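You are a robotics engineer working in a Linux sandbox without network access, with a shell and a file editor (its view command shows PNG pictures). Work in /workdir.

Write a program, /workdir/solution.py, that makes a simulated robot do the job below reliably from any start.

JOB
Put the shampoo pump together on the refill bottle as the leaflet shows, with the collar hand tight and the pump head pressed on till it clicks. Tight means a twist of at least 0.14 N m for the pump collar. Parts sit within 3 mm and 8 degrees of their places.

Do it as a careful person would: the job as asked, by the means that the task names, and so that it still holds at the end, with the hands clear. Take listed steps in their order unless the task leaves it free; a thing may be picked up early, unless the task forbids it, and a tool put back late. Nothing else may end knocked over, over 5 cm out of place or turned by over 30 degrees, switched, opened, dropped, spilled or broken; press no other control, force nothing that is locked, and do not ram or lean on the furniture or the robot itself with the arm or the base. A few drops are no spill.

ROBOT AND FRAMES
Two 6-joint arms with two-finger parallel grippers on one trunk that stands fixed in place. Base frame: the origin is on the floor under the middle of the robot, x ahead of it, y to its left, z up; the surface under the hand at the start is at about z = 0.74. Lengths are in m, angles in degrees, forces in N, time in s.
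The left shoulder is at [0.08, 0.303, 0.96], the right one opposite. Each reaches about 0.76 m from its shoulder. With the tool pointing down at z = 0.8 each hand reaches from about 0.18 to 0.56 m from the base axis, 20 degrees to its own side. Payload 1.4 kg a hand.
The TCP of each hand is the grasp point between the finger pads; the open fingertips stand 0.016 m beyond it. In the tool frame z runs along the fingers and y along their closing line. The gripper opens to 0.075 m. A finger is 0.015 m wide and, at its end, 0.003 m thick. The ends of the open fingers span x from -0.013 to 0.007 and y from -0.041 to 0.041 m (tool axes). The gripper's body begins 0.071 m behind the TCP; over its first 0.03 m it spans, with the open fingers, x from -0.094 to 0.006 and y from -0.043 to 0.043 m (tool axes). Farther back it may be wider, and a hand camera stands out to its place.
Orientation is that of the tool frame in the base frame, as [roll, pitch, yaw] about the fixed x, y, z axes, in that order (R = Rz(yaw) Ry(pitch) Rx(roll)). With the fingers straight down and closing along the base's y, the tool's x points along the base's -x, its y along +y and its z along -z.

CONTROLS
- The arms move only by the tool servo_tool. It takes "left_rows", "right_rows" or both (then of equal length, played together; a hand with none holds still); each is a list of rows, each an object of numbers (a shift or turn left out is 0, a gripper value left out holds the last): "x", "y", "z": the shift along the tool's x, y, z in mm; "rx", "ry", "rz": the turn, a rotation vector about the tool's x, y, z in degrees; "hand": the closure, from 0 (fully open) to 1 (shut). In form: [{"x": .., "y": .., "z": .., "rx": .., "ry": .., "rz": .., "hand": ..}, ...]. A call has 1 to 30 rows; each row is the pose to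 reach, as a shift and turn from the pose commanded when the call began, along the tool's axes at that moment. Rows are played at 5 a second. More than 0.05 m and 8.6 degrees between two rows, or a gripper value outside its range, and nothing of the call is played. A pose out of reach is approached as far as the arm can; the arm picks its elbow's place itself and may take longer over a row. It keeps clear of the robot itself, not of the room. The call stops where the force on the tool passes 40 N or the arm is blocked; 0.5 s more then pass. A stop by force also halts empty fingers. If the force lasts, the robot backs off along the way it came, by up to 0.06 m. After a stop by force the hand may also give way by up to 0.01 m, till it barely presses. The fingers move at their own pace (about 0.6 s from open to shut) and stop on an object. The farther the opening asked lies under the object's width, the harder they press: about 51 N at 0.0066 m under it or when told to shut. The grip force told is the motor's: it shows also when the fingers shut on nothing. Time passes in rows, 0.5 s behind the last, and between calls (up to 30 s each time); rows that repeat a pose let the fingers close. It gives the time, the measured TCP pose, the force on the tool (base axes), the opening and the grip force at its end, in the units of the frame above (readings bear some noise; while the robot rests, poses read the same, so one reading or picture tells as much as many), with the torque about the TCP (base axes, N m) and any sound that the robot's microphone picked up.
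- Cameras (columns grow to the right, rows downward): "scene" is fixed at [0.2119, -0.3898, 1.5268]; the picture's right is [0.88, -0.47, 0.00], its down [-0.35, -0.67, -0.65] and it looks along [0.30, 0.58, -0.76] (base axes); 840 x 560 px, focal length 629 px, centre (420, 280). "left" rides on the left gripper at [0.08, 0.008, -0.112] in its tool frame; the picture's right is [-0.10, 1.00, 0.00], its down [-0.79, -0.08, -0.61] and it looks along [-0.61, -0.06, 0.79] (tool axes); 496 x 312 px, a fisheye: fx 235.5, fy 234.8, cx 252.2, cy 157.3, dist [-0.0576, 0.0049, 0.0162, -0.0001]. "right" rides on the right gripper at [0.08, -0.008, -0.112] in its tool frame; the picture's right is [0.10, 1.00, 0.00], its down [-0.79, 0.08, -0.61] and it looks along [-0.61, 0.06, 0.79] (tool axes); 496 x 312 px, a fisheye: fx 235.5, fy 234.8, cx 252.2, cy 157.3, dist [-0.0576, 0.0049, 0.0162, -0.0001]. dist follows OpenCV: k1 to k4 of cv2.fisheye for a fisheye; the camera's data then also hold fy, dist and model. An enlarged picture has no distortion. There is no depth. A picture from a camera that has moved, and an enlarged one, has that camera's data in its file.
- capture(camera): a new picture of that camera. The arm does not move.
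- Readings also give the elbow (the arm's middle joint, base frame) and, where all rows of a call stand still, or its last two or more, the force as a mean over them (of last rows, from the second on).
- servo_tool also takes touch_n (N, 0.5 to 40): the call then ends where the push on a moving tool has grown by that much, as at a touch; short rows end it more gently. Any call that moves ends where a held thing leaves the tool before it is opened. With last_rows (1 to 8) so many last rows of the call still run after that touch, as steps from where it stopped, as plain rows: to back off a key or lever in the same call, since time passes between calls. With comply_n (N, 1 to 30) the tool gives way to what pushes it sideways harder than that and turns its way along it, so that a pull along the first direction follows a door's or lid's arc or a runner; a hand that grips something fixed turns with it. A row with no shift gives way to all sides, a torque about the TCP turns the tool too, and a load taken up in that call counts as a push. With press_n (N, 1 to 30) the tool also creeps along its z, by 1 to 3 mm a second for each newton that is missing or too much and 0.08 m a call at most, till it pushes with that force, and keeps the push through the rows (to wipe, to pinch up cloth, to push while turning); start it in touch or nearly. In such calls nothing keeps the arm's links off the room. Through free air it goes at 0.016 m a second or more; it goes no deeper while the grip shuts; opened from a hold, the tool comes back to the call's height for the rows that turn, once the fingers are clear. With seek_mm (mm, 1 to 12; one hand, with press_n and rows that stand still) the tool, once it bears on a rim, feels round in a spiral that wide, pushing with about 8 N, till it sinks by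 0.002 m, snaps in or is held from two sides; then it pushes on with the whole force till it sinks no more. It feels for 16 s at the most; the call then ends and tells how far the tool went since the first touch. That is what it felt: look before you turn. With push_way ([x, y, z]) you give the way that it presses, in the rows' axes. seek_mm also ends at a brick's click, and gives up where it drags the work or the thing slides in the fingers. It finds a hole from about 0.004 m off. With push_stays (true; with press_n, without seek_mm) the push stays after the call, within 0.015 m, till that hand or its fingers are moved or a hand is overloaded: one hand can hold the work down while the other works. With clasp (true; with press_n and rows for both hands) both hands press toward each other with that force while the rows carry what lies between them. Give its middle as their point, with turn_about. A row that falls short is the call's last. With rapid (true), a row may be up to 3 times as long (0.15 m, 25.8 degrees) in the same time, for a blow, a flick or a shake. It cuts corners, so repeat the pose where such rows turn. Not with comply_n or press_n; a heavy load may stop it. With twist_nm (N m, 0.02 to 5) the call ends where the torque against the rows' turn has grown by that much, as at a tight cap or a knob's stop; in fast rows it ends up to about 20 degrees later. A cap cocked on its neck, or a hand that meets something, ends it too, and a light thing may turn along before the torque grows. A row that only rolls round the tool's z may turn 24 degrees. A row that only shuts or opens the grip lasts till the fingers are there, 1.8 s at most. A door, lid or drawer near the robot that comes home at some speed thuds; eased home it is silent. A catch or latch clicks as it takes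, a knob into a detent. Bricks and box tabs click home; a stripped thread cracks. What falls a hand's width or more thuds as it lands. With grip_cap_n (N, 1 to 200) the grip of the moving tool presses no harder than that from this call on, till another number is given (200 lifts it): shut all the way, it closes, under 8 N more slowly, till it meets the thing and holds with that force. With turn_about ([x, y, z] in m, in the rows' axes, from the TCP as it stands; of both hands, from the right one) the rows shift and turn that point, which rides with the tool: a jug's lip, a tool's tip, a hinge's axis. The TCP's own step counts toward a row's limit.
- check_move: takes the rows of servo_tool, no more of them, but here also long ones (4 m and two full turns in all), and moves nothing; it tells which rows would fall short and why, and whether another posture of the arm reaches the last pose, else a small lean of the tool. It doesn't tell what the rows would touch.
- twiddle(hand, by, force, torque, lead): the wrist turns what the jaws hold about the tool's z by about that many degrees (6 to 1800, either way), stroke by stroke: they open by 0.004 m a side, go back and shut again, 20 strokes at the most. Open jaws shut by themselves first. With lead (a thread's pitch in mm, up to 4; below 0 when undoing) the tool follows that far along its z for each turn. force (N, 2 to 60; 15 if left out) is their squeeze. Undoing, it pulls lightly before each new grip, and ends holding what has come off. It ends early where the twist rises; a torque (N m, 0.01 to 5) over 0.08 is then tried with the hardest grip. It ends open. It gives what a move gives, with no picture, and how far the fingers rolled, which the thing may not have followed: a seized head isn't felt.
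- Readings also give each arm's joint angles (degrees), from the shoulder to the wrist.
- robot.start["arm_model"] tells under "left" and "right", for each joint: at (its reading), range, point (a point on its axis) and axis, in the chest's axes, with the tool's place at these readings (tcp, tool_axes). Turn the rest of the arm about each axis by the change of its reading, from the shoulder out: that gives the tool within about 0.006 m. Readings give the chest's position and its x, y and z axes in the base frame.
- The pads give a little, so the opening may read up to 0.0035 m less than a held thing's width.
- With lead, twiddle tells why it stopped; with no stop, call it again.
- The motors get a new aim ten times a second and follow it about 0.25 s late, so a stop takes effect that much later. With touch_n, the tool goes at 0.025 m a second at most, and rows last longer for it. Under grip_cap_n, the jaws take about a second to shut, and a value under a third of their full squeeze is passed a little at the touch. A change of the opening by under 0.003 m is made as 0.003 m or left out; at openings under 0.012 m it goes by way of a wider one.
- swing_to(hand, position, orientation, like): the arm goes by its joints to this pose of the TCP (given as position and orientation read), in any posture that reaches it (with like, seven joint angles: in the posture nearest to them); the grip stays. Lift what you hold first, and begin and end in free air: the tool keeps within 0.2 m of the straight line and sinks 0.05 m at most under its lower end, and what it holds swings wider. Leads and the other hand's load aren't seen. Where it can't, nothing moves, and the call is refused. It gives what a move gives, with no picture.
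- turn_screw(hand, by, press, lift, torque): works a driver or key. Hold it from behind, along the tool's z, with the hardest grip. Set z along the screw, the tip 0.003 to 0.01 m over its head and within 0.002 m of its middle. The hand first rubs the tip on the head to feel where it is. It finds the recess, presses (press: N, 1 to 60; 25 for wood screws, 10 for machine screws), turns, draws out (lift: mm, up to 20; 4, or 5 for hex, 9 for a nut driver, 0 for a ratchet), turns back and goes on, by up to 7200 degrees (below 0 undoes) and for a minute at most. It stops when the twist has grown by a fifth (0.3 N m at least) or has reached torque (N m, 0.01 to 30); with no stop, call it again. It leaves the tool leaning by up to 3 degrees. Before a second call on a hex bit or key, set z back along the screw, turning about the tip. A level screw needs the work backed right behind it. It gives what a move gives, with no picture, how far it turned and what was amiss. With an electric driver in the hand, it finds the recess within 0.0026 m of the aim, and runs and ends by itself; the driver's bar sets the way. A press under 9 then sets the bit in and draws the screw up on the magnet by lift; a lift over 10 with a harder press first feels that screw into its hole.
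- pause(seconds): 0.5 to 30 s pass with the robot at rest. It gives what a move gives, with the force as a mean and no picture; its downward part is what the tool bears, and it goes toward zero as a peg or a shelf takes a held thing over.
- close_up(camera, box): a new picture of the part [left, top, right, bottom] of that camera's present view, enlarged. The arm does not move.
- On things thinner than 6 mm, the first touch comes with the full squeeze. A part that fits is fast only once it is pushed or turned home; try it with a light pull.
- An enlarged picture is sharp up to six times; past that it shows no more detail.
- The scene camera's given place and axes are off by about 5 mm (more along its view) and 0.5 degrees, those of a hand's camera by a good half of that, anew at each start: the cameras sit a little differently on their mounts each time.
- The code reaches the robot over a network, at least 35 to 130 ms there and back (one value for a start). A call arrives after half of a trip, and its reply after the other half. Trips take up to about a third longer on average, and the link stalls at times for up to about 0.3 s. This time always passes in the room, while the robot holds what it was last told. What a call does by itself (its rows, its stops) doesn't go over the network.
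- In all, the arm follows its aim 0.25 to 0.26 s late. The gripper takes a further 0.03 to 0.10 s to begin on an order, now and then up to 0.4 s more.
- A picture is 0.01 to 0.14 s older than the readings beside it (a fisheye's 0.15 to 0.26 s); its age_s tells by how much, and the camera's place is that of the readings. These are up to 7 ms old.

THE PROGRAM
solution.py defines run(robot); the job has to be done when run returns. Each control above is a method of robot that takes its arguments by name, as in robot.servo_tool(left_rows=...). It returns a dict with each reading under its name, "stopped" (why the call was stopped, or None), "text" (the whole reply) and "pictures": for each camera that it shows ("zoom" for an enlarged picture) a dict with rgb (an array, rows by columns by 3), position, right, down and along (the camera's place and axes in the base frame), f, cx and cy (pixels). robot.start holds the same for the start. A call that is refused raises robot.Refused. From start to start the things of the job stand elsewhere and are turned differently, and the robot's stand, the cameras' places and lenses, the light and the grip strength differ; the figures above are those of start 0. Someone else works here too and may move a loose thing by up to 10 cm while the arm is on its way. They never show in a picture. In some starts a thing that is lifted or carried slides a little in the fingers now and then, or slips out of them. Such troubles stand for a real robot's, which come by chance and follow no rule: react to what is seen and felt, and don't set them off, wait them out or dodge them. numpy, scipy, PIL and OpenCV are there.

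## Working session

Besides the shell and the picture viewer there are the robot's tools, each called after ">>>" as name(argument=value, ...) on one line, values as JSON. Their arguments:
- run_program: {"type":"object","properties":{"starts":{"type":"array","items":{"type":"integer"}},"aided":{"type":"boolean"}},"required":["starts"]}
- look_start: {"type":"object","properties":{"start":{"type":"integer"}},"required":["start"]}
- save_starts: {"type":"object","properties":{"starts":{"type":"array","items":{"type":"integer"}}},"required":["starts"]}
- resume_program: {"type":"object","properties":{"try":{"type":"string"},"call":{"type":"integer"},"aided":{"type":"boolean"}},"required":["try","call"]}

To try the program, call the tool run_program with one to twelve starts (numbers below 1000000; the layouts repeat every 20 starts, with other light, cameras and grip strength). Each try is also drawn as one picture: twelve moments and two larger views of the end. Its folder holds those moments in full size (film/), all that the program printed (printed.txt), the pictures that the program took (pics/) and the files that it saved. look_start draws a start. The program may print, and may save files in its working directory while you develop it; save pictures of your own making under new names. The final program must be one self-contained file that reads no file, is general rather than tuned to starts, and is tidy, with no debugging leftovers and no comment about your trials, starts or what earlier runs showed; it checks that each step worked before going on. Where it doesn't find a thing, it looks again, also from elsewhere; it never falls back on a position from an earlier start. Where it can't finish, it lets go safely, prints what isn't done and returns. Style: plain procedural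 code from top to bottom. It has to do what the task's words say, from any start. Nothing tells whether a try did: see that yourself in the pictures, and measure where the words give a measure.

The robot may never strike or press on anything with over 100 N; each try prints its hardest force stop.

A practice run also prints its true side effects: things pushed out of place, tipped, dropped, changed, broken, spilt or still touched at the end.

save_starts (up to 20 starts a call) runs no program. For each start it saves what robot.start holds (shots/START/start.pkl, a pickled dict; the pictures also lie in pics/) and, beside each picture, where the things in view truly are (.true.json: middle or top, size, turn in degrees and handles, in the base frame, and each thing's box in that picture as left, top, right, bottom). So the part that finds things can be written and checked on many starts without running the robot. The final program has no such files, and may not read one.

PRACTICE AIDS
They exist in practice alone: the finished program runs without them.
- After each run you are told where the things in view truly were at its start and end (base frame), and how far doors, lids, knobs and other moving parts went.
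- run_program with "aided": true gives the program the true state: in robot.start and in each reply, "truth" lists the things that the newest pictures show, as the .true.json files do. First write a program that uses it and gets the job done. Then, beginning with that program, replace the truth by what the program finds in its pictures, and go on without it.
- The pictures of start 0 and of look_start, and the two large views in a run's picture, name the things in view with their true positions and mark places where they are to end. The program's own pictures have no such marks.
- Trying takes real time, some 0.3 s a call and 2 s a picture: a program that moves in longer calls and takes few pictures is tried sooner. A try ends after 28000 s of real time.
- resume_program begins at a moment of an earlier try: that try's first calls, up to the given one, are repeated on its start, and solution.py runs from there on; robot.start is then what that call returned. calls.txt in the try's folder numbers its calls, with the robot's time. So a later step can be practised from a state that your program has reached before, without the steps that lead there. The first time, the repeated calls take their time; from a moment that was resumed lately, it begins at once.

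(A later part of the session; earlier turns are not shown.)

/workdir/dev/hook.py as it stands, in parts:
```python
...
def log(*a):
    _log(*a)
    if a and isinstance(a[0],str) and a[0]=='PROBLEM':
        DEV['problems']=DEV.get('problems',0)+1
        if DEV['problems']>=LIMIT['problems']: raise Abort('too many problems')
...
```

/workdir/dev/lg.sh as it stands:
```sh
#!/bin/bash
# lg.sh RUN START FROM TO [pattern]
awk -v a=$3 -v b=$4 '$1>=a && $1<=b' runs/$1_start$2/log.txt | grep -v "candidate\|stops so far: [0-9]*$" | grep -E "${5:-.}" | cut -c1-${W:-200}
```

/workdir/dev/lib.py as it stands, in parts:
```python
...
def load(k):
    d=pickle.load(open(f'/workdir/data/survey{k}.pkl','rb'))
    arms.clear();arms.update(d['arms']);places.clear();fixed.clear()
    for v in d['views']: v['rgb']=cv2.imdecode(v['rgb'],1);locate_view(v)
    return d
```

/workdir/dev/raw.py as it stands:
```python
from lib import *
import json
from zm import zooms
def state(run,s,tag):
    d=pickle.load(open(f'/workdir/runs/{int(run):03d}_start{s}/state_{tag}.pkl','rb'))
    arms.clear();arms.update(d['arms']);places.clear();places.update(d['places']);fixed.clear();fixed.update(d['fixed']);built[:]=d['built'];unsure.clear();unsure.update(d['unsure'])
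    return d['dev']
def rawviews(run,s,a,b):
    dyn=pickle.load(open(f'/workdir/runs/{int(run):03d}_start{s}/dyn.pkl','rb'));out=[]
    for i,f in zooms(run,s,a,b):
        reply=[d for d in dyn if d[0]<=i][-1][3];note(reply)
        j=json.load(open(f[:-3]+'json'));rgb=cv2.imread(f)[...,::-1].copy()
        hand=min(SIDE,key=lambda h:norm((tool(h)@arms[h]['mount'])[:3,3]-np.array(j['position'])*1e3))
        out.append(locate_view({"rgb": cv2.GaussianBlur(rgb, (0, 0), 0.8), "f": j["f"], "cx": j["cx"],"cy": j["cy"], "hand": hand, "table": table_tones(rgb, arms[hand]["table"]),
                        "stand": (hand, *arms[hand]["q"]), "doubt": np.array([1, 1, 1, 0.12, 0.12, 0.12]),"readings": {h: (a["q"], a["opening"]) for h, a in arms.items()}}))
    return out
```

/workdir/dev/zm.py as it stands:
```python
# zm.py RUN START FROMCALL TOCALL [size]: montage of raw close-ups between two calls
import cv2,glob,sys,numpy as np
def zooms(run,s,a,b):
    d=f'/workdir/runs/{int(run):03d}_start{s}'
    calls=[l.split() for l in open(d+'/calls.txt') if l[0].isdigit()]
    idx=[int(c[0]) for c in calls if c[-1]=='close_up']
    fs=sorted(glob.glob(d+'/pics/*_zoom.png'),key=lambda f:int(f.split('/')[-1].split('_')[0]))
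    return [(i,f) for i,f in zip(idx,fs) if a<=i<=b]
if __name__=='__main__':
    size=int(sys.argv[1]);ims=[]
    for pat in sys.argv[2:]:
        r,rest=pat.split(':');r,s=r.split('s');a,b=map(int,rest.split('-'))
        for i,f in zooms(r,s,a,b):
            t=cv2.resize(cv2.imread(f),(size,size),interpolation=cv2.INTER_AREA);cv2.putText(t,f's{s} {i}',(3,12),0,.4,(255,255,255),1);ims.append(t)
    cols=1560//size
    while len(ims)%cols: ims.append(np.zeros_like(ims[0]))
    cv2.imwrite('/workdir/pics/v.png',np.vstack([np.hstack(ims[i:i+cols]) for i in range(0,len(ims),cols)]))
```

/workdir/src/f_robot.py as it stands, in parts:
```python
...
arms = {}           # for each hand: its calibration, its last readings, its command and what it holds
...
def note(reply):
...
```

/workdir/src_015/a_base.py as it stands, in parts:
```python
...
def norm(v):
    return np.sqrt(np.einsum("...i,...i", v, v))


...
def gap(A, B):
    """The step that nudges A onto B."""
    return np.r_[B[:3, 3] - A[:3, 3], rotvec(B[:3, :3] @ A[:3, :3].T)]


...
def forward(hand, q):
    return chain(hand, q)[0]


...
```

View /workdir/pics/v.png

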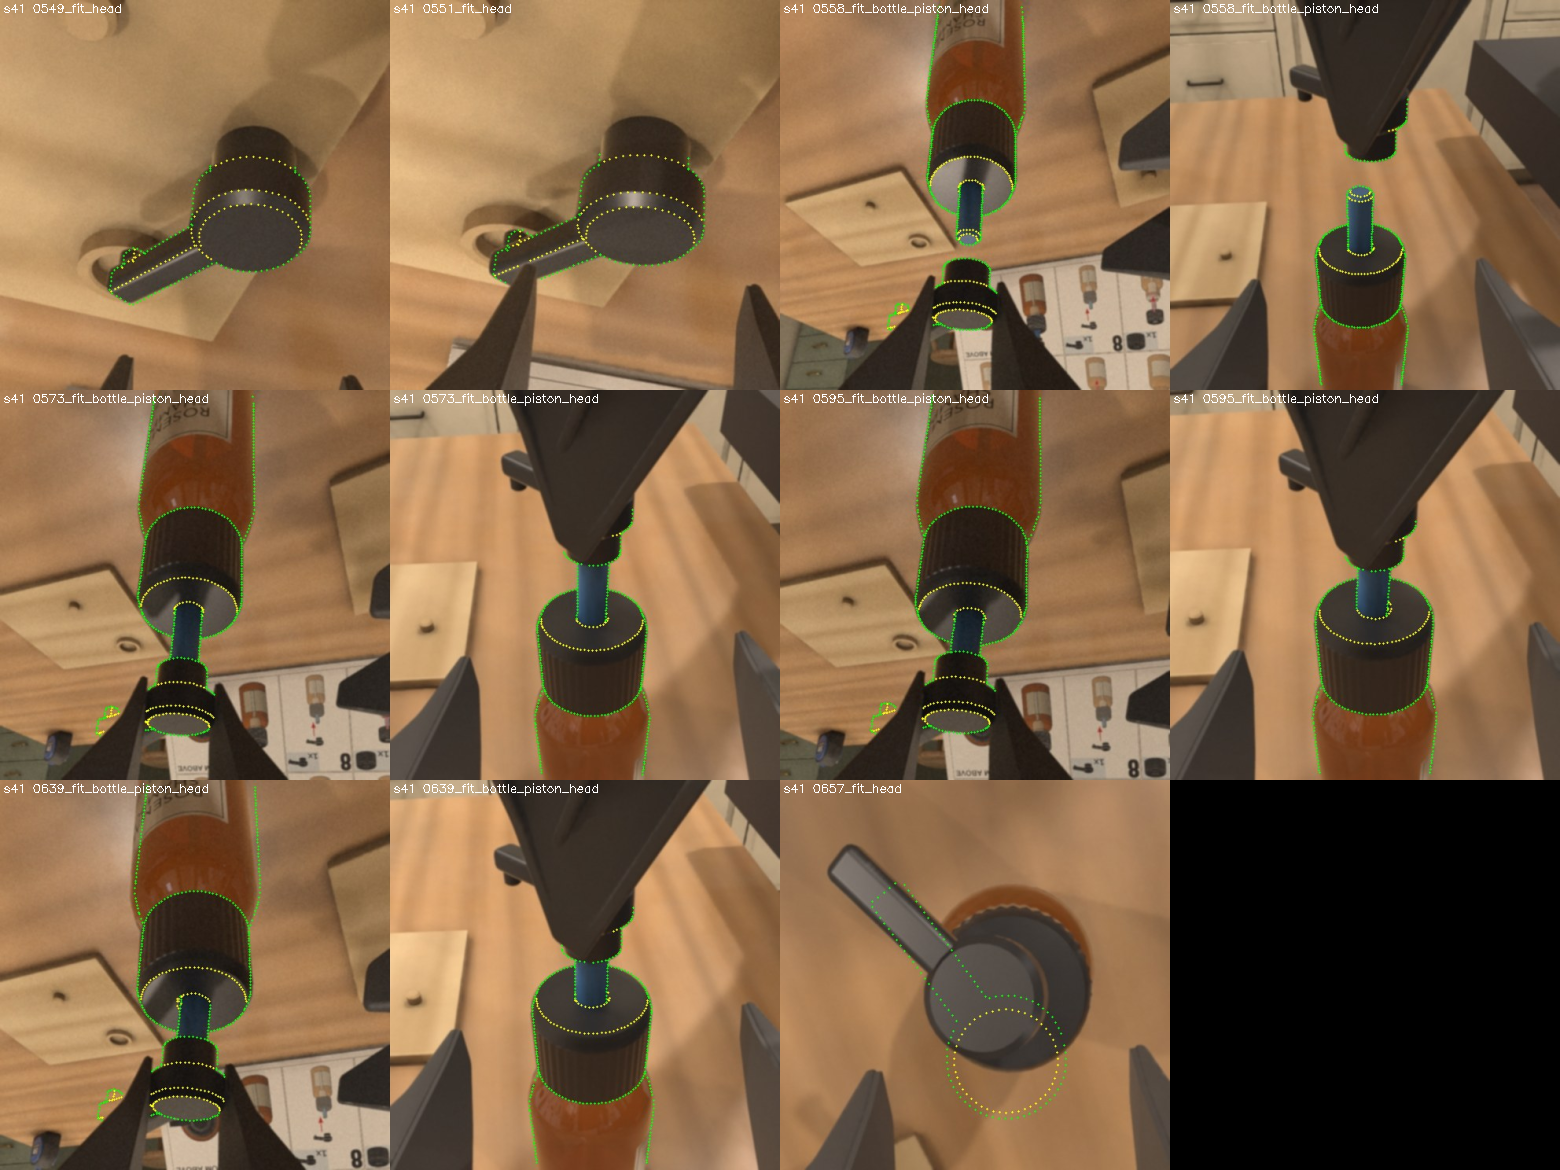

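```bash
cd /workdir; for s in 43 44 51 58 57; do echo "=== $s"; a=$(grep "CHECKPOINT read_the_label" runs/016_start$s/log.txt | cut -d' ' -f1); W=170 dev/lg.sh 016 $s $a 999 | grep -v "creep\|compare\|TRUTH bottle\|refit\|at grasp\|SAID\|watch" | awk '/press [0-9]/{p=1; last=$0; next} /CHECKPOINT press/{p=0; print last; print h; print pi} p&&/TRUTH head/{h=$0;next} p&&/TRUTH piston/{pi=$0;next} {print}' | cut -d' ' -f1,3- ; done
```

```text
=== 43
556 label 282.00 0.31719062 65.21
556 CHECKPOINT read_the_label
557 grasp head 16.05 [left, <[-5.1  2.9 25.7] z[ 0.43 -0.25 -0.87] y150>, 28, 44.00]
564 gripped 26.70 21.40
569   miss [ 4.67 -1.37] over 16.17 tilt 1.96
572   miss [-0.86  2.69] over 8.60 tilt 0.50
578   miss [-2.16 -0.13] over 6.04 tilt 0.81
584   miss [ 5.88 -4.57] over 4.42 tilt 2.04
587   miss [-0.51  0.45] over 7.47 tilt 0.56
590   lowered to <[  1.1   1.4 173. ] z[ 0.02 -0.    1.  ] y-0> off [ 0.72 -0.23] [-1.40, 0.60, 2.00]
590    TRUTH head [376. -11. 924.] tilt 3 yaw -77.00 z [171. 198.] age 0 
604 press 18 162.40 [-1.40, 0.40, 18.40] 26.70 snap
606    TRUTH head [376. -10. 916.] tilt 3 yaw -77.00 z [162. 189.] age 0 
606    TRUTH piston [372.   6. 889.] tilt 1 yaw 106.00 z [124. 175.] age 0 err [ 1.94 -1.66  3.47] tilt 1.10 
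607 CHECKPOINT press_on_the_head
609   miss [-1.5  0.9] over 1.11 tilt 0.74
615   miss [-0.12  0.07] over 3.22 tilt 1.51
615    TRUTH head [375.  -9. 919.] tilt 3 yaw -76.00 z [165. 193.] age 0 
615    TRUTH piston [371.   7. 892.] tilt 0 yaw 106.00 z [127. 178.] age 0 err [ 1.47 -2.6   1.22] tilt 0.77 
619 inspect head 0.73 <[  0.6   0.4 164.9] z[0.02 0.02 1.  ] y1>
619    TRUTH head [376. -10. 916.] tilt 4 yaw -77.00 z [162. 190.] age 0 err [ 1.84 -2.24  3.17] tilt 1.97 
619    TRUTH piston [372.   6. 890.] tilt 0 yaw 106.00 z [125. 175.] age 0 err [ 1.78 -2.05  2.71] tilt 0.59 
619 CHECKPOINT set_the_head_straight
625 real 6209.99 cpu 194.16
=== 44
506 label 266.00 0.5240522 84.74
506 CHECKPOINT read_the_label
507 grasp head 16.89 [right, <[ 3.8 -2.2 26.6] z[-0.3   0.17 -0.94] y-30>, 28, 44.00]
514 gripped 26.70 21.80
520   miss [-0.94  2.14] over 19.31 tilt 3.50
523   miss [-1.11 -0.62] over 6.82 tilt 0.69
529   miss [2.37 2.5 ] over 6.46 tilt 1.35
535   miss [-1.23 -1.11] over 7.20 tilt 0.30
541   miss [0.44 0.75] over 6.74 tilt 0.78
544   lowered to <[ -1.1   0.9 173.3] z[-0.01  0.    1.  ] y-0> off [ 0.54 -0.5 ] [-3.70, -2.60, 1.00]
544    TRUTH head [384. -16. 925.] tilt 2 yaw -94.00 z [172. 198.] age 0 
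564 press 24 157.59 [1.60, 1.80, 25.10] 26.70 snap
566    TRUTH head [383. -18. 916.] tilt 2 yaw -93.00 z [163. 189.] age 0 
566    TRUTH piston [384.  -2. 889.] tilt 1 yaw -132.00 z [124. 175.] age 0 err [0.13 3.89 1.58] tilt 1.90 
567 CHECKPOINT press_on_the_head
569   miss [-0.36  0.7 ] over 1.46 tilt 0.72
573   miss [-0.45  0.77] over 1.72 tilt 0.84
577   miss [-0.5   0.78] over 1.70 tilt 0.82
583   miss [-0.48  0.72] over 2.20 tilt 0.68
589   miss [-0.44  0.73] over 2.25 tilt 0.76
589    TRUTH head [384. -15. 918.] tilt 3 yaw -93.00 z [165. 192.] age 0 
589    TRUTH piston [385.   2. 892.] tilt 1 yaw -132.00 z [127. 177.] age 0 err [-1.57  3.34 -0.06] tilt 1.58 
593 inspect head 0.66 <[ -0.5   0.4 164.3] z[-0.04  0.03  1.  ] y2>
593    TRUTH head [384. -17. 917.] tilt 1 yaw -92.00 z [164. 190.] age 0 err [1.17 3.29 0.08] tilt 2.87 
593    TRUTH piston [385.  -1. 890.] tilt 0 yaw -130.00 z [125. 175.] age 0 err [0.28 2.95 0.14] tilt 0.63 
593 CHECKPOINT set_the_head_straight
599 real 5752.27 cpu 178.81
=== 51
506 label 279.00 0.52610105 144.38
506 CHECKPOINT read_the_label
507 grasp head -99 None
507 handover 34.80 [right, <[ 1.4 -1.4 -6.4] z[-0.18  0.18  0.97] y135>, 20.80, 36.80] [<[ 311.2   88.4 1054.2] z[0.21 0.98 0.03] y164>, [left, <[-5.1 -5.1 24.5] z[ 
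514 gripped 18.90 22.60
525 gripped 26.90 22.00
532   miss [-1.    2.92] over 17.65 tilt 3.03
535   miss [1.48 1.25] over 7.94 tilt 0.63
541   miss [-1.2   0.24] over 8.62 tilt 0.67
547   miss [-0.2  -0.58] over 7.95 tilt 0.59
550   lowered to <[  1.6   0.8 173.2] z[-0.01 -0.02  1.  ] y-1> off [ 0.56 -0.84] [-0.80, 1.50, 2.60]
550    TRUTH head [387. -17. 925.] tilt 1 yaw -83.00 z [173. 198.] age 0 
561 press 15 159.75 [0.20, 0.20, 16.40] 26.90 snap
563    TRUTH head [386. -15. 916.] tilt 2 yaw -82.00 z [163. 189.] age 0 
563    TRUTH piston [384.   1. 890.] tilt 2 yaw -86.00 z [124. 175.] age 0 err [ 0.92 -2.08  0.94] tilt 0.57 
564 CHECKPOINT press_on_the_head
566   miss [-0.75  1.14] over 0.82 tilt 0.59
571   miss [-0.07  0.4 ] over 1.22 tilt 0.92
571    TRUTH head [386. -15. 917.] tilt 2 yaw -82.00 z [164. 190.] age 0 
571    TRUTH piston [384.   1. 891.] tilt 1 yaw -86.00 z [125. 176.] age 0 err [ 0.07 -1.44  0.41] tilt 1.26 
575 inspect head 0.72 <[ -0.    0.1 164.8] z[ 0.01 -0.01  1.  ] y0>
575    TRUTH head [386. -15. 916.] tilt 3 yaw -82.00 z [163. 190.] age 0 err [ 0.36 -2.36  2.11] tilt 0.77 
575    TRUTH piston [384.   1. 890.] tilt 0 yaw -86.00 z [125. 175.] age 0 err [-0.34 -1.87  1.52] tilt 0.89 
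575 CHECKPOINT set_the_head_straight
581 real 6318.48 cpu 222.37
=== 58
560 label 271.00 0.46346688 133.48
560 CHECKPOINT read_the_label
561 grasp head 15.96 [right, <[ 5.7  1.5 25.7] z[-0.48 -0.13 -0.87] y15>, 28, 44.00]
568 gripped 27.00 21.60
573   miss [0.19 3.2 ] over 18.30 tilt 2.92
576   miss [-0.02 -0.29] over 6.84 tilt 0.69
579   lowered to <[ -1.   -0.3 173.5] z[ 0.01 -0.01  1.  ] y0> off [ 0.13 -0.71] [-2.10, -1.10, 1.30]
579    TRUTH head [384. -13. 925.] tilt 3 yaw -89.00 z [172. 198.] age 0 
596 press 21 159.40 [0.30, 0.80, 22.10] 26.40 snap
598    TRUTH head [384. -14. 916.] tilt 2 yaw -90.00 z [163. 189.] age 0 
598    TRUTH piston [384.   1. 889.] tilt 2 yaw 96.00 z [124. 175.] age 0 err [-2.25  2.05  1.03] tilt 2.63 
599 CHECKPOINT press_on_the_head
601   miss [-0.23 -0.09] over 1.22 tilt 0.24
601    TRUTH head [385. -13. 917.] tilt 2 yaw -89.00 z [163. 190.] age 0 
601    TRUTH piston [385.   3. 890.] tilt 1 yaw 96.00 z [125. 175.] age 0 err [-2.29  0.97  0.6 ] tilt 2.29 
605 inspect head 0.69 <[ -0.6  -0.7 164.7] z[0.01 0.04 1.  ] y1>
605    TRUTH head [385. -14. 916.] tilt 4 yaw -89.00 z [162. 190.] age 0 err [-1.6   0.68  0.61] tilt 2.46 
605    TRUTH piston [385.   2. 890.] tilt 0 yaw 97.00 z [125. 175.] age 0 err [-1.67  0.86  0.13] tilt 1.16 
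605 CHECKPOINT set_the_head_straight
611 real 5986.33 cpu 178.90
=== 57
543 label 253.00 0.26684916 120.86
543 CHECKPOINT read_the_label
544 grasp head 15.91 [right, <[ 4.4 -0.  26.6] z[-0.34  0.   -0.94] y-0>, 28, 44.00]
551 gripped 27.00 21.90
557   miss [0.61 0.58] over 16.08 tilt 1.03
560   miss [ 1.06 -0.81] over 9.42 tilt 0.40
566   miss [-0.2   0.56] over 7.91 tilt 1.55
569   lowered to <[ -0.    0.4 173.4] z[ 0.01 -0.01  1.  ] y1> off [0.41 0.2 ] [-2.60, -2.00, 1.00]
569    TRUTH head [383. -17. 926.] tilt 0 yaw -107.00 z [174. 198.] age 0 
589 press 24 158.50 [1.30, 2.10, 25.10] 27.00 snap
591    TRUTH head [382. -19. 917.] tilt 1 yaw -109.00 z [164. 189.] age 0 
591    TRUTH piston [388.  -3. 889.] tilt 2 yaw 67.00 z [124. 175.] age 0 err [-1.38  0.95  1.57] tilt 1.17 
592 CHECKPOINT press_on_the_head
594   miss [0.54 2.27] over 1.05 tilt 0.52
600   miss [0.16 1.67] over 2.68 tilt 1.02
606   miss [0.06 1.62] over 2.67 tilt 1.30
611   miss [0.64 3.51] over 3.01 tilt 1.76
617   miss [0.39 4.1 ] over 2.72 tilt 3.08
620   miss [-0.08  1.63] over 1.10 tilt 0.57
623   miss [-0.08  1.42] over 0.91 tilt 0.74
629   miss [0.05 1.26] over 1.01 tilt 0.90
635   miss [0.32 0.99] over 1.09 tilt 1.05
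635    TRUTH head [386.   0. 918.] tilt 1 yaw -109.00 z [165. 190.] age 0 
635    TRUTH piston [392.  15. 890.] tilt 1 yaw 66.00 z [125. 176.] age 0 err [-1.57 -5.65  1.35] tilt 1.87 
639 inspect head 0.73 <[  0.3   0.2 165. ] z[-0.04  0.02  1.  ] y-3>
639    TRUTH head [386.  -1. 918.] tilt 2 yaw -111.00 z [165. 190.] age 0 err [-1.26  0.79  0.64] tilt 2.52 
639    TRUTH piston [391.  14. 890.] tilt 0 yaw 65.00 z [125. 175.] age 0 err [-0.72  0.69  0.93] tilt 1.60 
639 CHECKPOINT set_the_head_straight
645 real 5836.65 cpu 190.55
```

```bash
cd /workdir; for s in 55 50; do echo "=== $s"; a=$(grep "CHECKPOINT read_the_label" runs/016_start$s/log.txt | cut -d' ' -f1); W=170 dev/lg.sh 016 $s $a 999 | grep -v "creep\|compare\|TRUTH bottle\|at grasp\|watch" | cut -d' ' -f1,3- | sed 's/age 0//' ; done | cut -c1-150
```

```text
=== 55
460 label 312.00 0.2985526 87.47
460 CHECKPOINT read_the_label
461 grasp head 17.87 [right, <[-3.8 -2.2 26.6] z[ 0.3   0.17 -0.94] y-150>, 28, 44.00]
464 refit head 0.44 [ 1.73 -0.51  0.4   0.92 -1.14  0.37]
466 refit head 0.49 [ 0.61  0.32  0.21  0.57 -1.15 -0.19]
468 gripped 27.00 21.80
473   miss [5.01 0.96] over 15.02 tilt 4.99
476   miss [ 0.13 -1.49] over 6.91 tilt 0.73
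482   miss [1.58 0.95] over 5.75 tilt 1.65
488   miss [-0.43 -0.77] over 6.46 tilt 1.19
491   lowered to <[ -0.1   2.  175.3] z[0.   0.02 1.  ] y0> off [0.54 1.19] [-2.50, -2.80, 0.00]
491    TRUTH head [407. -13. 927.] tilt 3 yaw -48.00 z [173. 200.]  
494   miss [-1.17 -1.03] over 4.57 tilt 1.61
499   miss [-0.69  0.07] over 5.40 tilt 1.93
502   lowered to <[  1.1  -0.7 173.9] z[-0.    0.04  1.  ] y0> off [-0.57 -1.41] [-2.40, -2.10, 1.10]
502    TRUTH head [406. -15. 925.] tilt 2 yaw -48.00 z [172. 199.]  
505   miss [1.91 2.7 ] over 4.33 tilt 2.48
508   miss [-0.19  0.04] over 6.91 tilt 0.52
511   lowered to <[  0.7   1.2 173.3] z[-0. -0.  1.] y-1> off [-0.32 -1.14] [-0.40, -0.70, 2.90]
511    TRUTH head [406. -14. 925.] tilt 4 yaw -49.00 z [171. 199.]  
513 press 6 169.94 [2.40, 1.80, 10.30] 26.60 
515    TRUTH head [406. -15. 923.] tilt 3 yaw -48.00 z [169. 196.]  
515    TRUTH piston [395.  -3. 890.] tilt 1 yaw 26.00 z [124. 175.]  err [2.85 1.32 1.46] tilt 2.09 
516 press 9 167.74 [-1.40, -2.20, 11.10] 26.60 
518    TRUTH head [405. -16. 922.] tilt 4 yaw -48.00 z [168. 195.]  
518    TRUTH piston [394.  -3. 890.] tilt 1 yaw 26.00 z [124. 175.]  err [3.85 1.32 1.46] tilt 2.09 
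519 press 12 166.46 [0.50, 1.30, 15.60] 26.60 
521    TRUTH head [405. -15. 921.] tilt 4 yaw -48.00 z [167. 195.]  
521    TRUTH piston [394.  -3. 889.] tilt 1 yaw 26.00 z [124. 175.]  err [3.85 1.32 2.46] tilt 2.09 
522 press 15 165.75 [-0.30, -0.10, 16.70] 26.60 
524    TRUTH head [405. -16. 921.] tilt 4 yaw -48.00 z [167. 195.]  
524    TRUTH piston [394.  -3. 889.] tilt 1 yaw 26.00 z [124. 175.]  err [3.85 1.32 2.46] tilt 2.09 
525 press 18 162.46 [1.10, 0.80, 20.60] 26.60 
527    TRUTH head [405. -16. 920.] tilt 4 yaw -48.00 z [167. 194.]  
527    TRUTH piston [394.  -4. 889.] tilt 1 yaw 26.00 z [124. 175.]  err [3.85 2.32 2.46] tilt 2.09 
528 press 21 160.89 [-2.00, -1.10, 22.00] 26.60 
530    TRUTH head [405. -16. 920.] tilt 3 yaw -48.00 z [166. 193.]  
530    TRUTH piston [394.  -4. 889.] tilt 1 yaw 26.00 z [124. 174.]  err [3.85 2.32 2.46] tilt 2.09 
531    SAID servo_tool heard: snap
531 press 24 156.11 [2.10, 0.80, 25.00] 26.60 snap
533    TRUTH head [405. -17. 916.] tilt 3 yaw -48.00 z [162. 189.]  
533    TRUTH piston [394.  -4. 889.] tilt 1 yaw 26.00 z [124. 174.]  err [3.85 2.32 2.46] tilt 2.09 
534 CHECKPOINT press_on_the_head
536   miss [-0.79  1.85] over 1.35 tilt 0.36
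541   miss [-0.66  1.84] over 1.48 tilt 0.91
547   miss [-0.82  2.  ] over 1.40 tilt 1.62
551   miss [-0.89  2.16] over 1.41 tilt 2.20
557   miss [-0.35  2.24] over 2.06 tilt 2.28
560   miss [-0.3   2.15] over 2.10 tilt 3.05
566   miss [-0.25  2.5 ] over 2.31 tilt 3.05
572   miss [-0.41  3.  ] over 2.36 tilt 3.55
578   miss [-0.73  5.48] over 3.40 tilt 4.17
580 PROBLEM the head could not be lined up
592 found bottle <[380.8  15.1 742. ] z[0.01 0.01 1.  ] y113> 0.85
595 refit head 0.69 [-0.49 -1.36 -0.08  0.95  0.51 -1.47]
597 refit head 0.70 [ 0.57 -0.57 -0.63  0.3  -0.31 -0.86]
599 gripped 27.00 21.50
602   miss [-1.18  1.61] over 0.97 tilt 2.29
608   miss [-0.45  0.87] over 1.01 tilt 2.41
614   miss [-0.42  0.63] over 1.01 tilt 2.52
620   miss [-0.38  0.46] over 1.02 tilt 2.53
620    TRUTH head [403.   5. 917.] tilt 3 yaw -49.00 z [163. 190.]  
620    TRUTH piston [393.  18. 890.] tilt 1 yaw 25.00 z [125. 175.]  err [ 0.49 -2.3   1.46] tilt 2.07 
624 inspect head 0.69 <[ -0.    0.5 165. ] z[-0.01 -0.03  1.  ] y-2>
624    TRUTH head [404.   5. 917.] tilt 3 yaw -50.00 z [163. 190.]  err [ 0.78 -1.75  1.77] tilt 1.48 
624    TRUTH piston [394.  18. 890.] tilt 0 yaw 25.00 z [125. 175.]  err [ 0.15 -2.67  1.67] tilt 1.80 
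624 CHECKPOINT set_the_head_straight
630 real 6961.57 cpu 235.38
=== 50
505 label 299.00 0.26338047 104.40
505 CHECKPOINT read_the_label
506 grasp head 14.46 [left, <[-6.9 -1.9 24.5] z[ 0.62  0.17 -0.77] y-165>, 28, 39.00]
509 refit head 0.77 [-0.85 -5.35  0.91  0.22 -0.68  0.57]
511 refit head 0.76 [-0.64  0.84 -0.11  0.    0.1  -0.13]
513 gripped 26.70 25.10
518   miss [ 3.64 -5.1 ] over 16.14 tilt 3.65
521   miss [0.29 0.07] over 9.30 tilt 1.46
524   lowered to <[  1.5   0.2 173.9] z[-0.05 -0.01  1.  ] y1> off [ 0.46 -0.53] [-1.40, 2.40, 1.40]
524    TRUTH head [398.  -7. 926.] tilt 0 yaw -58.00 z [174. 198.]  
526 press 6 171.15 [-1.80, 2.10, 6.30] 26.70 
528    TRUTH head [397.  -6. 924.] tilt 2 yaw -58.00 z [170. 197.]  
528    TRUTH piston [389.   8. 890.] tilt 0 yaw 151.00 z [125. 175.]  err [-1.37 -2.52  1.04] tilt 0.84 
529 press 9 168.64 [0.30, 0.20, 11.30] 26.70 
531    TRUTH head [397.  -6. 922.] tilt 2 yaw -58.00 z [169. 195.]  
531    TRUTH piston [389.   8. 890.] tilt 1 yaw 151.00 z [124. 175.]  err [-1.37 -2.52  1.04] tilt 0.84 
532 press 12 166.80 [0.70, -0.40, 15.30] 26.70 
534    TRUTH head [397.  -6. 921.] tilt 2 yaw -58.00 z [168. 194.]  
534    TRUTH piston [389.   7. 889.] tilt 1 yaw 151.00 z [124. 175.]  err [-1.37 -1.52  2.04] tilt 0.84 
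535 press 15 164.61 [0.00, -0.90, 17.60] 26.70 
537    TRUTH head [398.  -7. 920.] tilt 2 yaw -58.00 z [167. 194.]  
537    TRUTH piston [389.   7. 889.] tilt 1 yaw 151.00 z [124. 175.]  err [-1.37 -1.52  2.04] tilt 0.84 
538 press 18 161.89 [1.10, -0.20, 21.10] 26.70 
540    TRUTH head [397.  -7. 920.] tilt 2 yaw -58.00 z [167. 193.]  
540    TRUTH piston [389.   7. 889.] tilt 1 yaw 151.00 z [124. 175.]  err [-1.37 -1.52  2.04] tilt 0.84 
541    SAID servo_tool stops so far: 1 | stopped in row 3 (left hand): the arm was blocked; the commanded pose is now the measured one
542 press 21 169.54 [-1.00, 1.00, 3.80] 26.70 
544    TRUTH head [399.  -8. 921.] tilt 1 yaw -58.00 z [168. 194.]  
544    TRUTH piston [391.   6. 890.] tilt 1 yaw 151.00 z [125. 175.]  err [-3.37 -0.52  1.04] tilt 0.84 
547 PROBLEM the head does not snap on
559 found bottle None 0
566 found bottle <[262.6 102.7 735.5] z[ 0. -0.  1.] y-24> 0.18
572 found bottle <[264.2 102.9 735. ] z[ 0. -0.  1.] y113> 0.12
578 found bottle <[192.3 198.9 741.6] z[ 0. -0.  1.] y80> 0.13
585 found bottle <[ 196.2 -225.   737.7] z[-0. -0.  1.] y148> 0.04
591 found bottle <[642.2 -21.5 737.6] z[0. 0. 1.] y-160> 0.13
597 found bottle <[646.5  -3.2 738.2] z[0. 0. 1.] y-20> 0.14
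604 found bottle <[218.1 278.5 742.3] z[0.01 0.01 1.  ] y-167> 0.74
611 found bottle <[220.  278.6 742.8] z[0.01 0.   1.  ] y-139> 0.72
612 PROBLEM the bottle cannot be taken
612 Traceback (most recent call last):
612 real 7075.29 cpu 210.51
```

```bash
cd /workdir/dev; cat > w2.py <<'E'
from raw import *
import re
for s in (50,43,44,51,41,55,58,57):
    dev=state(16,s,'read_the_label')
    dyn=pickle.load(open(f'/workdir/runs/016_start{s}/dyn.pkl','rb'))
    L=open(f'/workdir/runs/016_start{s}/log.txt').read()
    hand=re.findall(r'grasp head [\d.]+ \[(\w+)',L);hand=hand[0] if hand else 'left'
    calls=[(int(a),int(b)) for a,b in re.findall(r'(\d+) \d+s press (\d+)',L)]
    print(s,hand)
    for c,F in calls[-3:]:
        for d in dyn:
            if d[0]==c or (d[0]==c-1 and d[3]['stopped']):
                note(d[3]);cmd=d[2][hand];q=arms[hand]['q']
                g=gap(forward(hand,q),forward(hand,cmd))
                print('  ',d[0],F,'err q',cmd-q,'cart',g,'|%.1f| |%.1f|'%(norm(g[:3]),norm(g[3:])),d[3][hand+'_force'],d[3]['stopped'], 'q',q.round())
E
python3 w2.py
```

```text
50 left
   535 15 err q [-0.09  5.34  4.68 10.64  0.53 -0.34] cart [-56.71  51.37 -71.89  13.86  15.33   0.02] |105.0| |20.7| [0.0, -0.9, 17.6] None q [ 40.  14. 106.  24.  88.  -2.]
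   538 18 err q [ 0.14  6.37  5.16 12.95  0.52  0.06] cart [-69.15  60.32 -79.81  16.33  18.24   0.13] |121.6| |24.5| [1.1, -0.2, 21.1] None q [ 41.  14. 107.  23.  88.  -2.]
   541 21 err q [-0.25  7.7   6.25 16.64  0.73 -0.31] cart [-85.44  78.08 -95.18  20.44  22.75   0.24] |149.9| |30.6| [-1.0, 1.0, 3.8] stopped in row 3 (left hand): the arm was blocked; the commanded pose is now the measured one q [ 41.  13. 107.  22.  88.  -1.]
   542 21 err q [ 0.05  0.02  0.09 -0.01  0.17 -0.04] cart [-0.2   0.4  -0.7   0.18 -0.03  0.02] |0.8| |0.2| [-1.6, 1.5, 0.8] None q [ 41.  13. 106.  22.  88.  -1.]
43 left
   598 12 err q [-0.4   3.35  4.41 -0.73  2.64 -0.56] cart [ -9.22  20.36 -43.18   6.2    3.86  -0.05] |48.6| |7.3| [1.0, -0.5, 15.8] None q [ 37.  34.  71.  70.  65. -69.]
   601 15 err q [-0.32  4.4   4.43 -0.13  3.29 -0.34] cart [-12.19  24.2  -50.07   7.77   4.89   0.03] |56.9| |9.2| [0.4, -0.8, 17.5] None q [ 37.  34.  72.  70.  65. -69.]
   604 18 err q [-0.31  5.2   4.97  0.76  3.99 -0.27] cart [-17.5   30.58 -56.65   9.67   6.28  -0.01] |66.7| |11.5| [-1.4, 0.4, 18.4] None q [ 37.  34.  72.  70.  65. -69.]
44 right
   558 18 err q [-0.22  5.75  5.41  4.09  1.    0.11] cart [-35.2  -36.67 -63.29 -10.79  10.84  -0.51] |81.2| |15.3| [1.5, 0.8, 20.3] None q [ 41.  29.  79.  53.  84. -13.]
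   561 21 err q [ 0.03  6.67  5.57  5.4   1.09 -0.45] cart [-42.   -41.71 -68.57 -12.54  12.4    0.29] |90.6| |17.6| [-0.4, 1.0, 21.2] None q [ 42.  29.  80.  53.  84. -13.]
   564 24 err q [-0.2   7.22  6.33  6.25  1.32 -0.3 ] cart [-47.83 -49.18 -73.32 -14.04  13.97  -0.08] |100.4| |19.8| [1.6, 1.8, 25.1] None q [ 41.  29.  80.  53.  84. -13.]
51 left
   555 9 err q [-0.12  3.45  2.93  7.32 -0.25 -0.22] cart [-33.73  33.4  -52.44   9.52   9.87  -0.21] |70.7| |13.7| [0.3, -0.7, 10.9] None q [ 44.  12. 107.  21.  94.   3.]
   558 12 err q [ 0.18  4.39  3.54  9.99 -0.08  0.4 ] cart [-46.51  43.56 -63.96  12.4   12.91   0.13] |90.3| |17.9| [1.4, -1.1, 14.1] None q [ 45.  12. 108.  21.  94.   3.]
   561 15 err q [-0.15  5.14  4.15 12.16 -0.43  0.32] cart [-56.5   54.63 -71.76  14.61  15.69   0.23] |106.4| |21.4| [0.2, 0.2, 16.4] None q [ 44.  12. 108.  21.  93.   3.]
41 right
   584 15 err q [-0.32  5.24  3.38  1.36 -4.57 -0.47] cart [-26.47 -14.06 -52.58  -4.78  10.08   0.04] |60.5| |11.2| [0.7, 1.6, 18.0] None q [ 50.  34.  72.  70. 118.  79.]
   587 18 err q [-0.28  6.2   4.1   1.42 -5.34 -0.3 ] cart [-31.99 -16.51 -61.74  -5.55  11.75  -0.17] |71.5| |13.0| [-0.4, -0.1, 20.3] None q [ 50.  34.  72.  70. 118.  78.]
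   590 21 err q [-0.33  6.6   4.51  1.6  -6.23 -0.03] cart [-36.59 -18.23 -65.43  -5.64  12.99  -0.64] |77.1| |14.2| [0.3, 0.2, 20.3] None q [ 50.  35.  72.  70. 118.  79.]
55 right
   525 18 err q [-0.14  6.33  4.47  5.83 -1.29 -0.79] cart [-40.88 -36.02 -64.97 -10.85  12.92   0.79] |84.8| |16.9| [1.1, 0.8, 20.6] None q [ 44.  28.  80.  56. 105.  60.]
   528 21 err q [-0.22  7.02  5.39  6.78 -1.33 -0.78] cart [-48.16 -43.4  -71.93 -12.53  14.83   0.68] |96.8| |19.4| [-2.0, -1.1, 22.0] None q [ 44.  28.  80.  56. 105.  60.]
   531 24 err q [-0.04  7.58  5.78  8.07 -1.55 -0.92] cart [-56.13 -49.13 -75.   -14.04  16.55   0.97] |105.8| |21.7| [2.1, 0.8, 25.0] None q [ 44.  29.  80.  56. 105.  60.]
58 right
   590 15 err q [0.29 5.37 3.92 3.1  3.79 0.46] cart [-24.08 -29.85 -57.24 -10.66   7.64  -0.46] |68.9| |13.1| [0.3, -0.8, 17.0] None q [ 38.  32.  74.  63.  64. -66.]
   593 18 err q [0.21 6.22 4.58 3.61 4.49 0.44] cart [-28.05 -36.38 -65.14 -12.46   8.77  -0.49] |79.7| |15.3| [-0.5, 0.3, 19.9] None q [ 38.  32.  74.  63.  64. -66.]
   596 21 err q [-0.13  6.72  5.07  4.29  5.34  0.28] cart [-30.65 -44.35 -69.37 -14.08   9.59  -0.6 ] |87.9| |17.0| [0.3, 0.8, 22.1] None q [ 38.  32.  75.  63.  64. -65.]
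57 right
   583 18 err q [0.07 6.67 4.19 4.17 1.89 0.37] cart [-30.91 -32.52 -64.88 -11.16  10.34  -0.57] |78.9| |15.2| [-1.1, -0.9, 20.7] None q [ 40.  31.  74.  59.  77. -35.]
   586 21 err q [-0.28  7.28  4.63  4.78  2.17  0.06] cart [-33.72 -39.18 -69.35 -12.39  11.41  -0.59] |86.5| |16.9| [0.7, 1.1, 21.3] None q [ 40.  32.  74.  59.  77. -35.]
   589 24 err q [-0.25  8.1   5.02  5.72  2.5   0.2 ] cart [-39.46 -44.83 -74.81 -14.03  12.88  -0.68] |95.7| |19.1| [1.3, 2.1, 25.1] None q [ 40.  32.  75.  59.  77. -35.]
```

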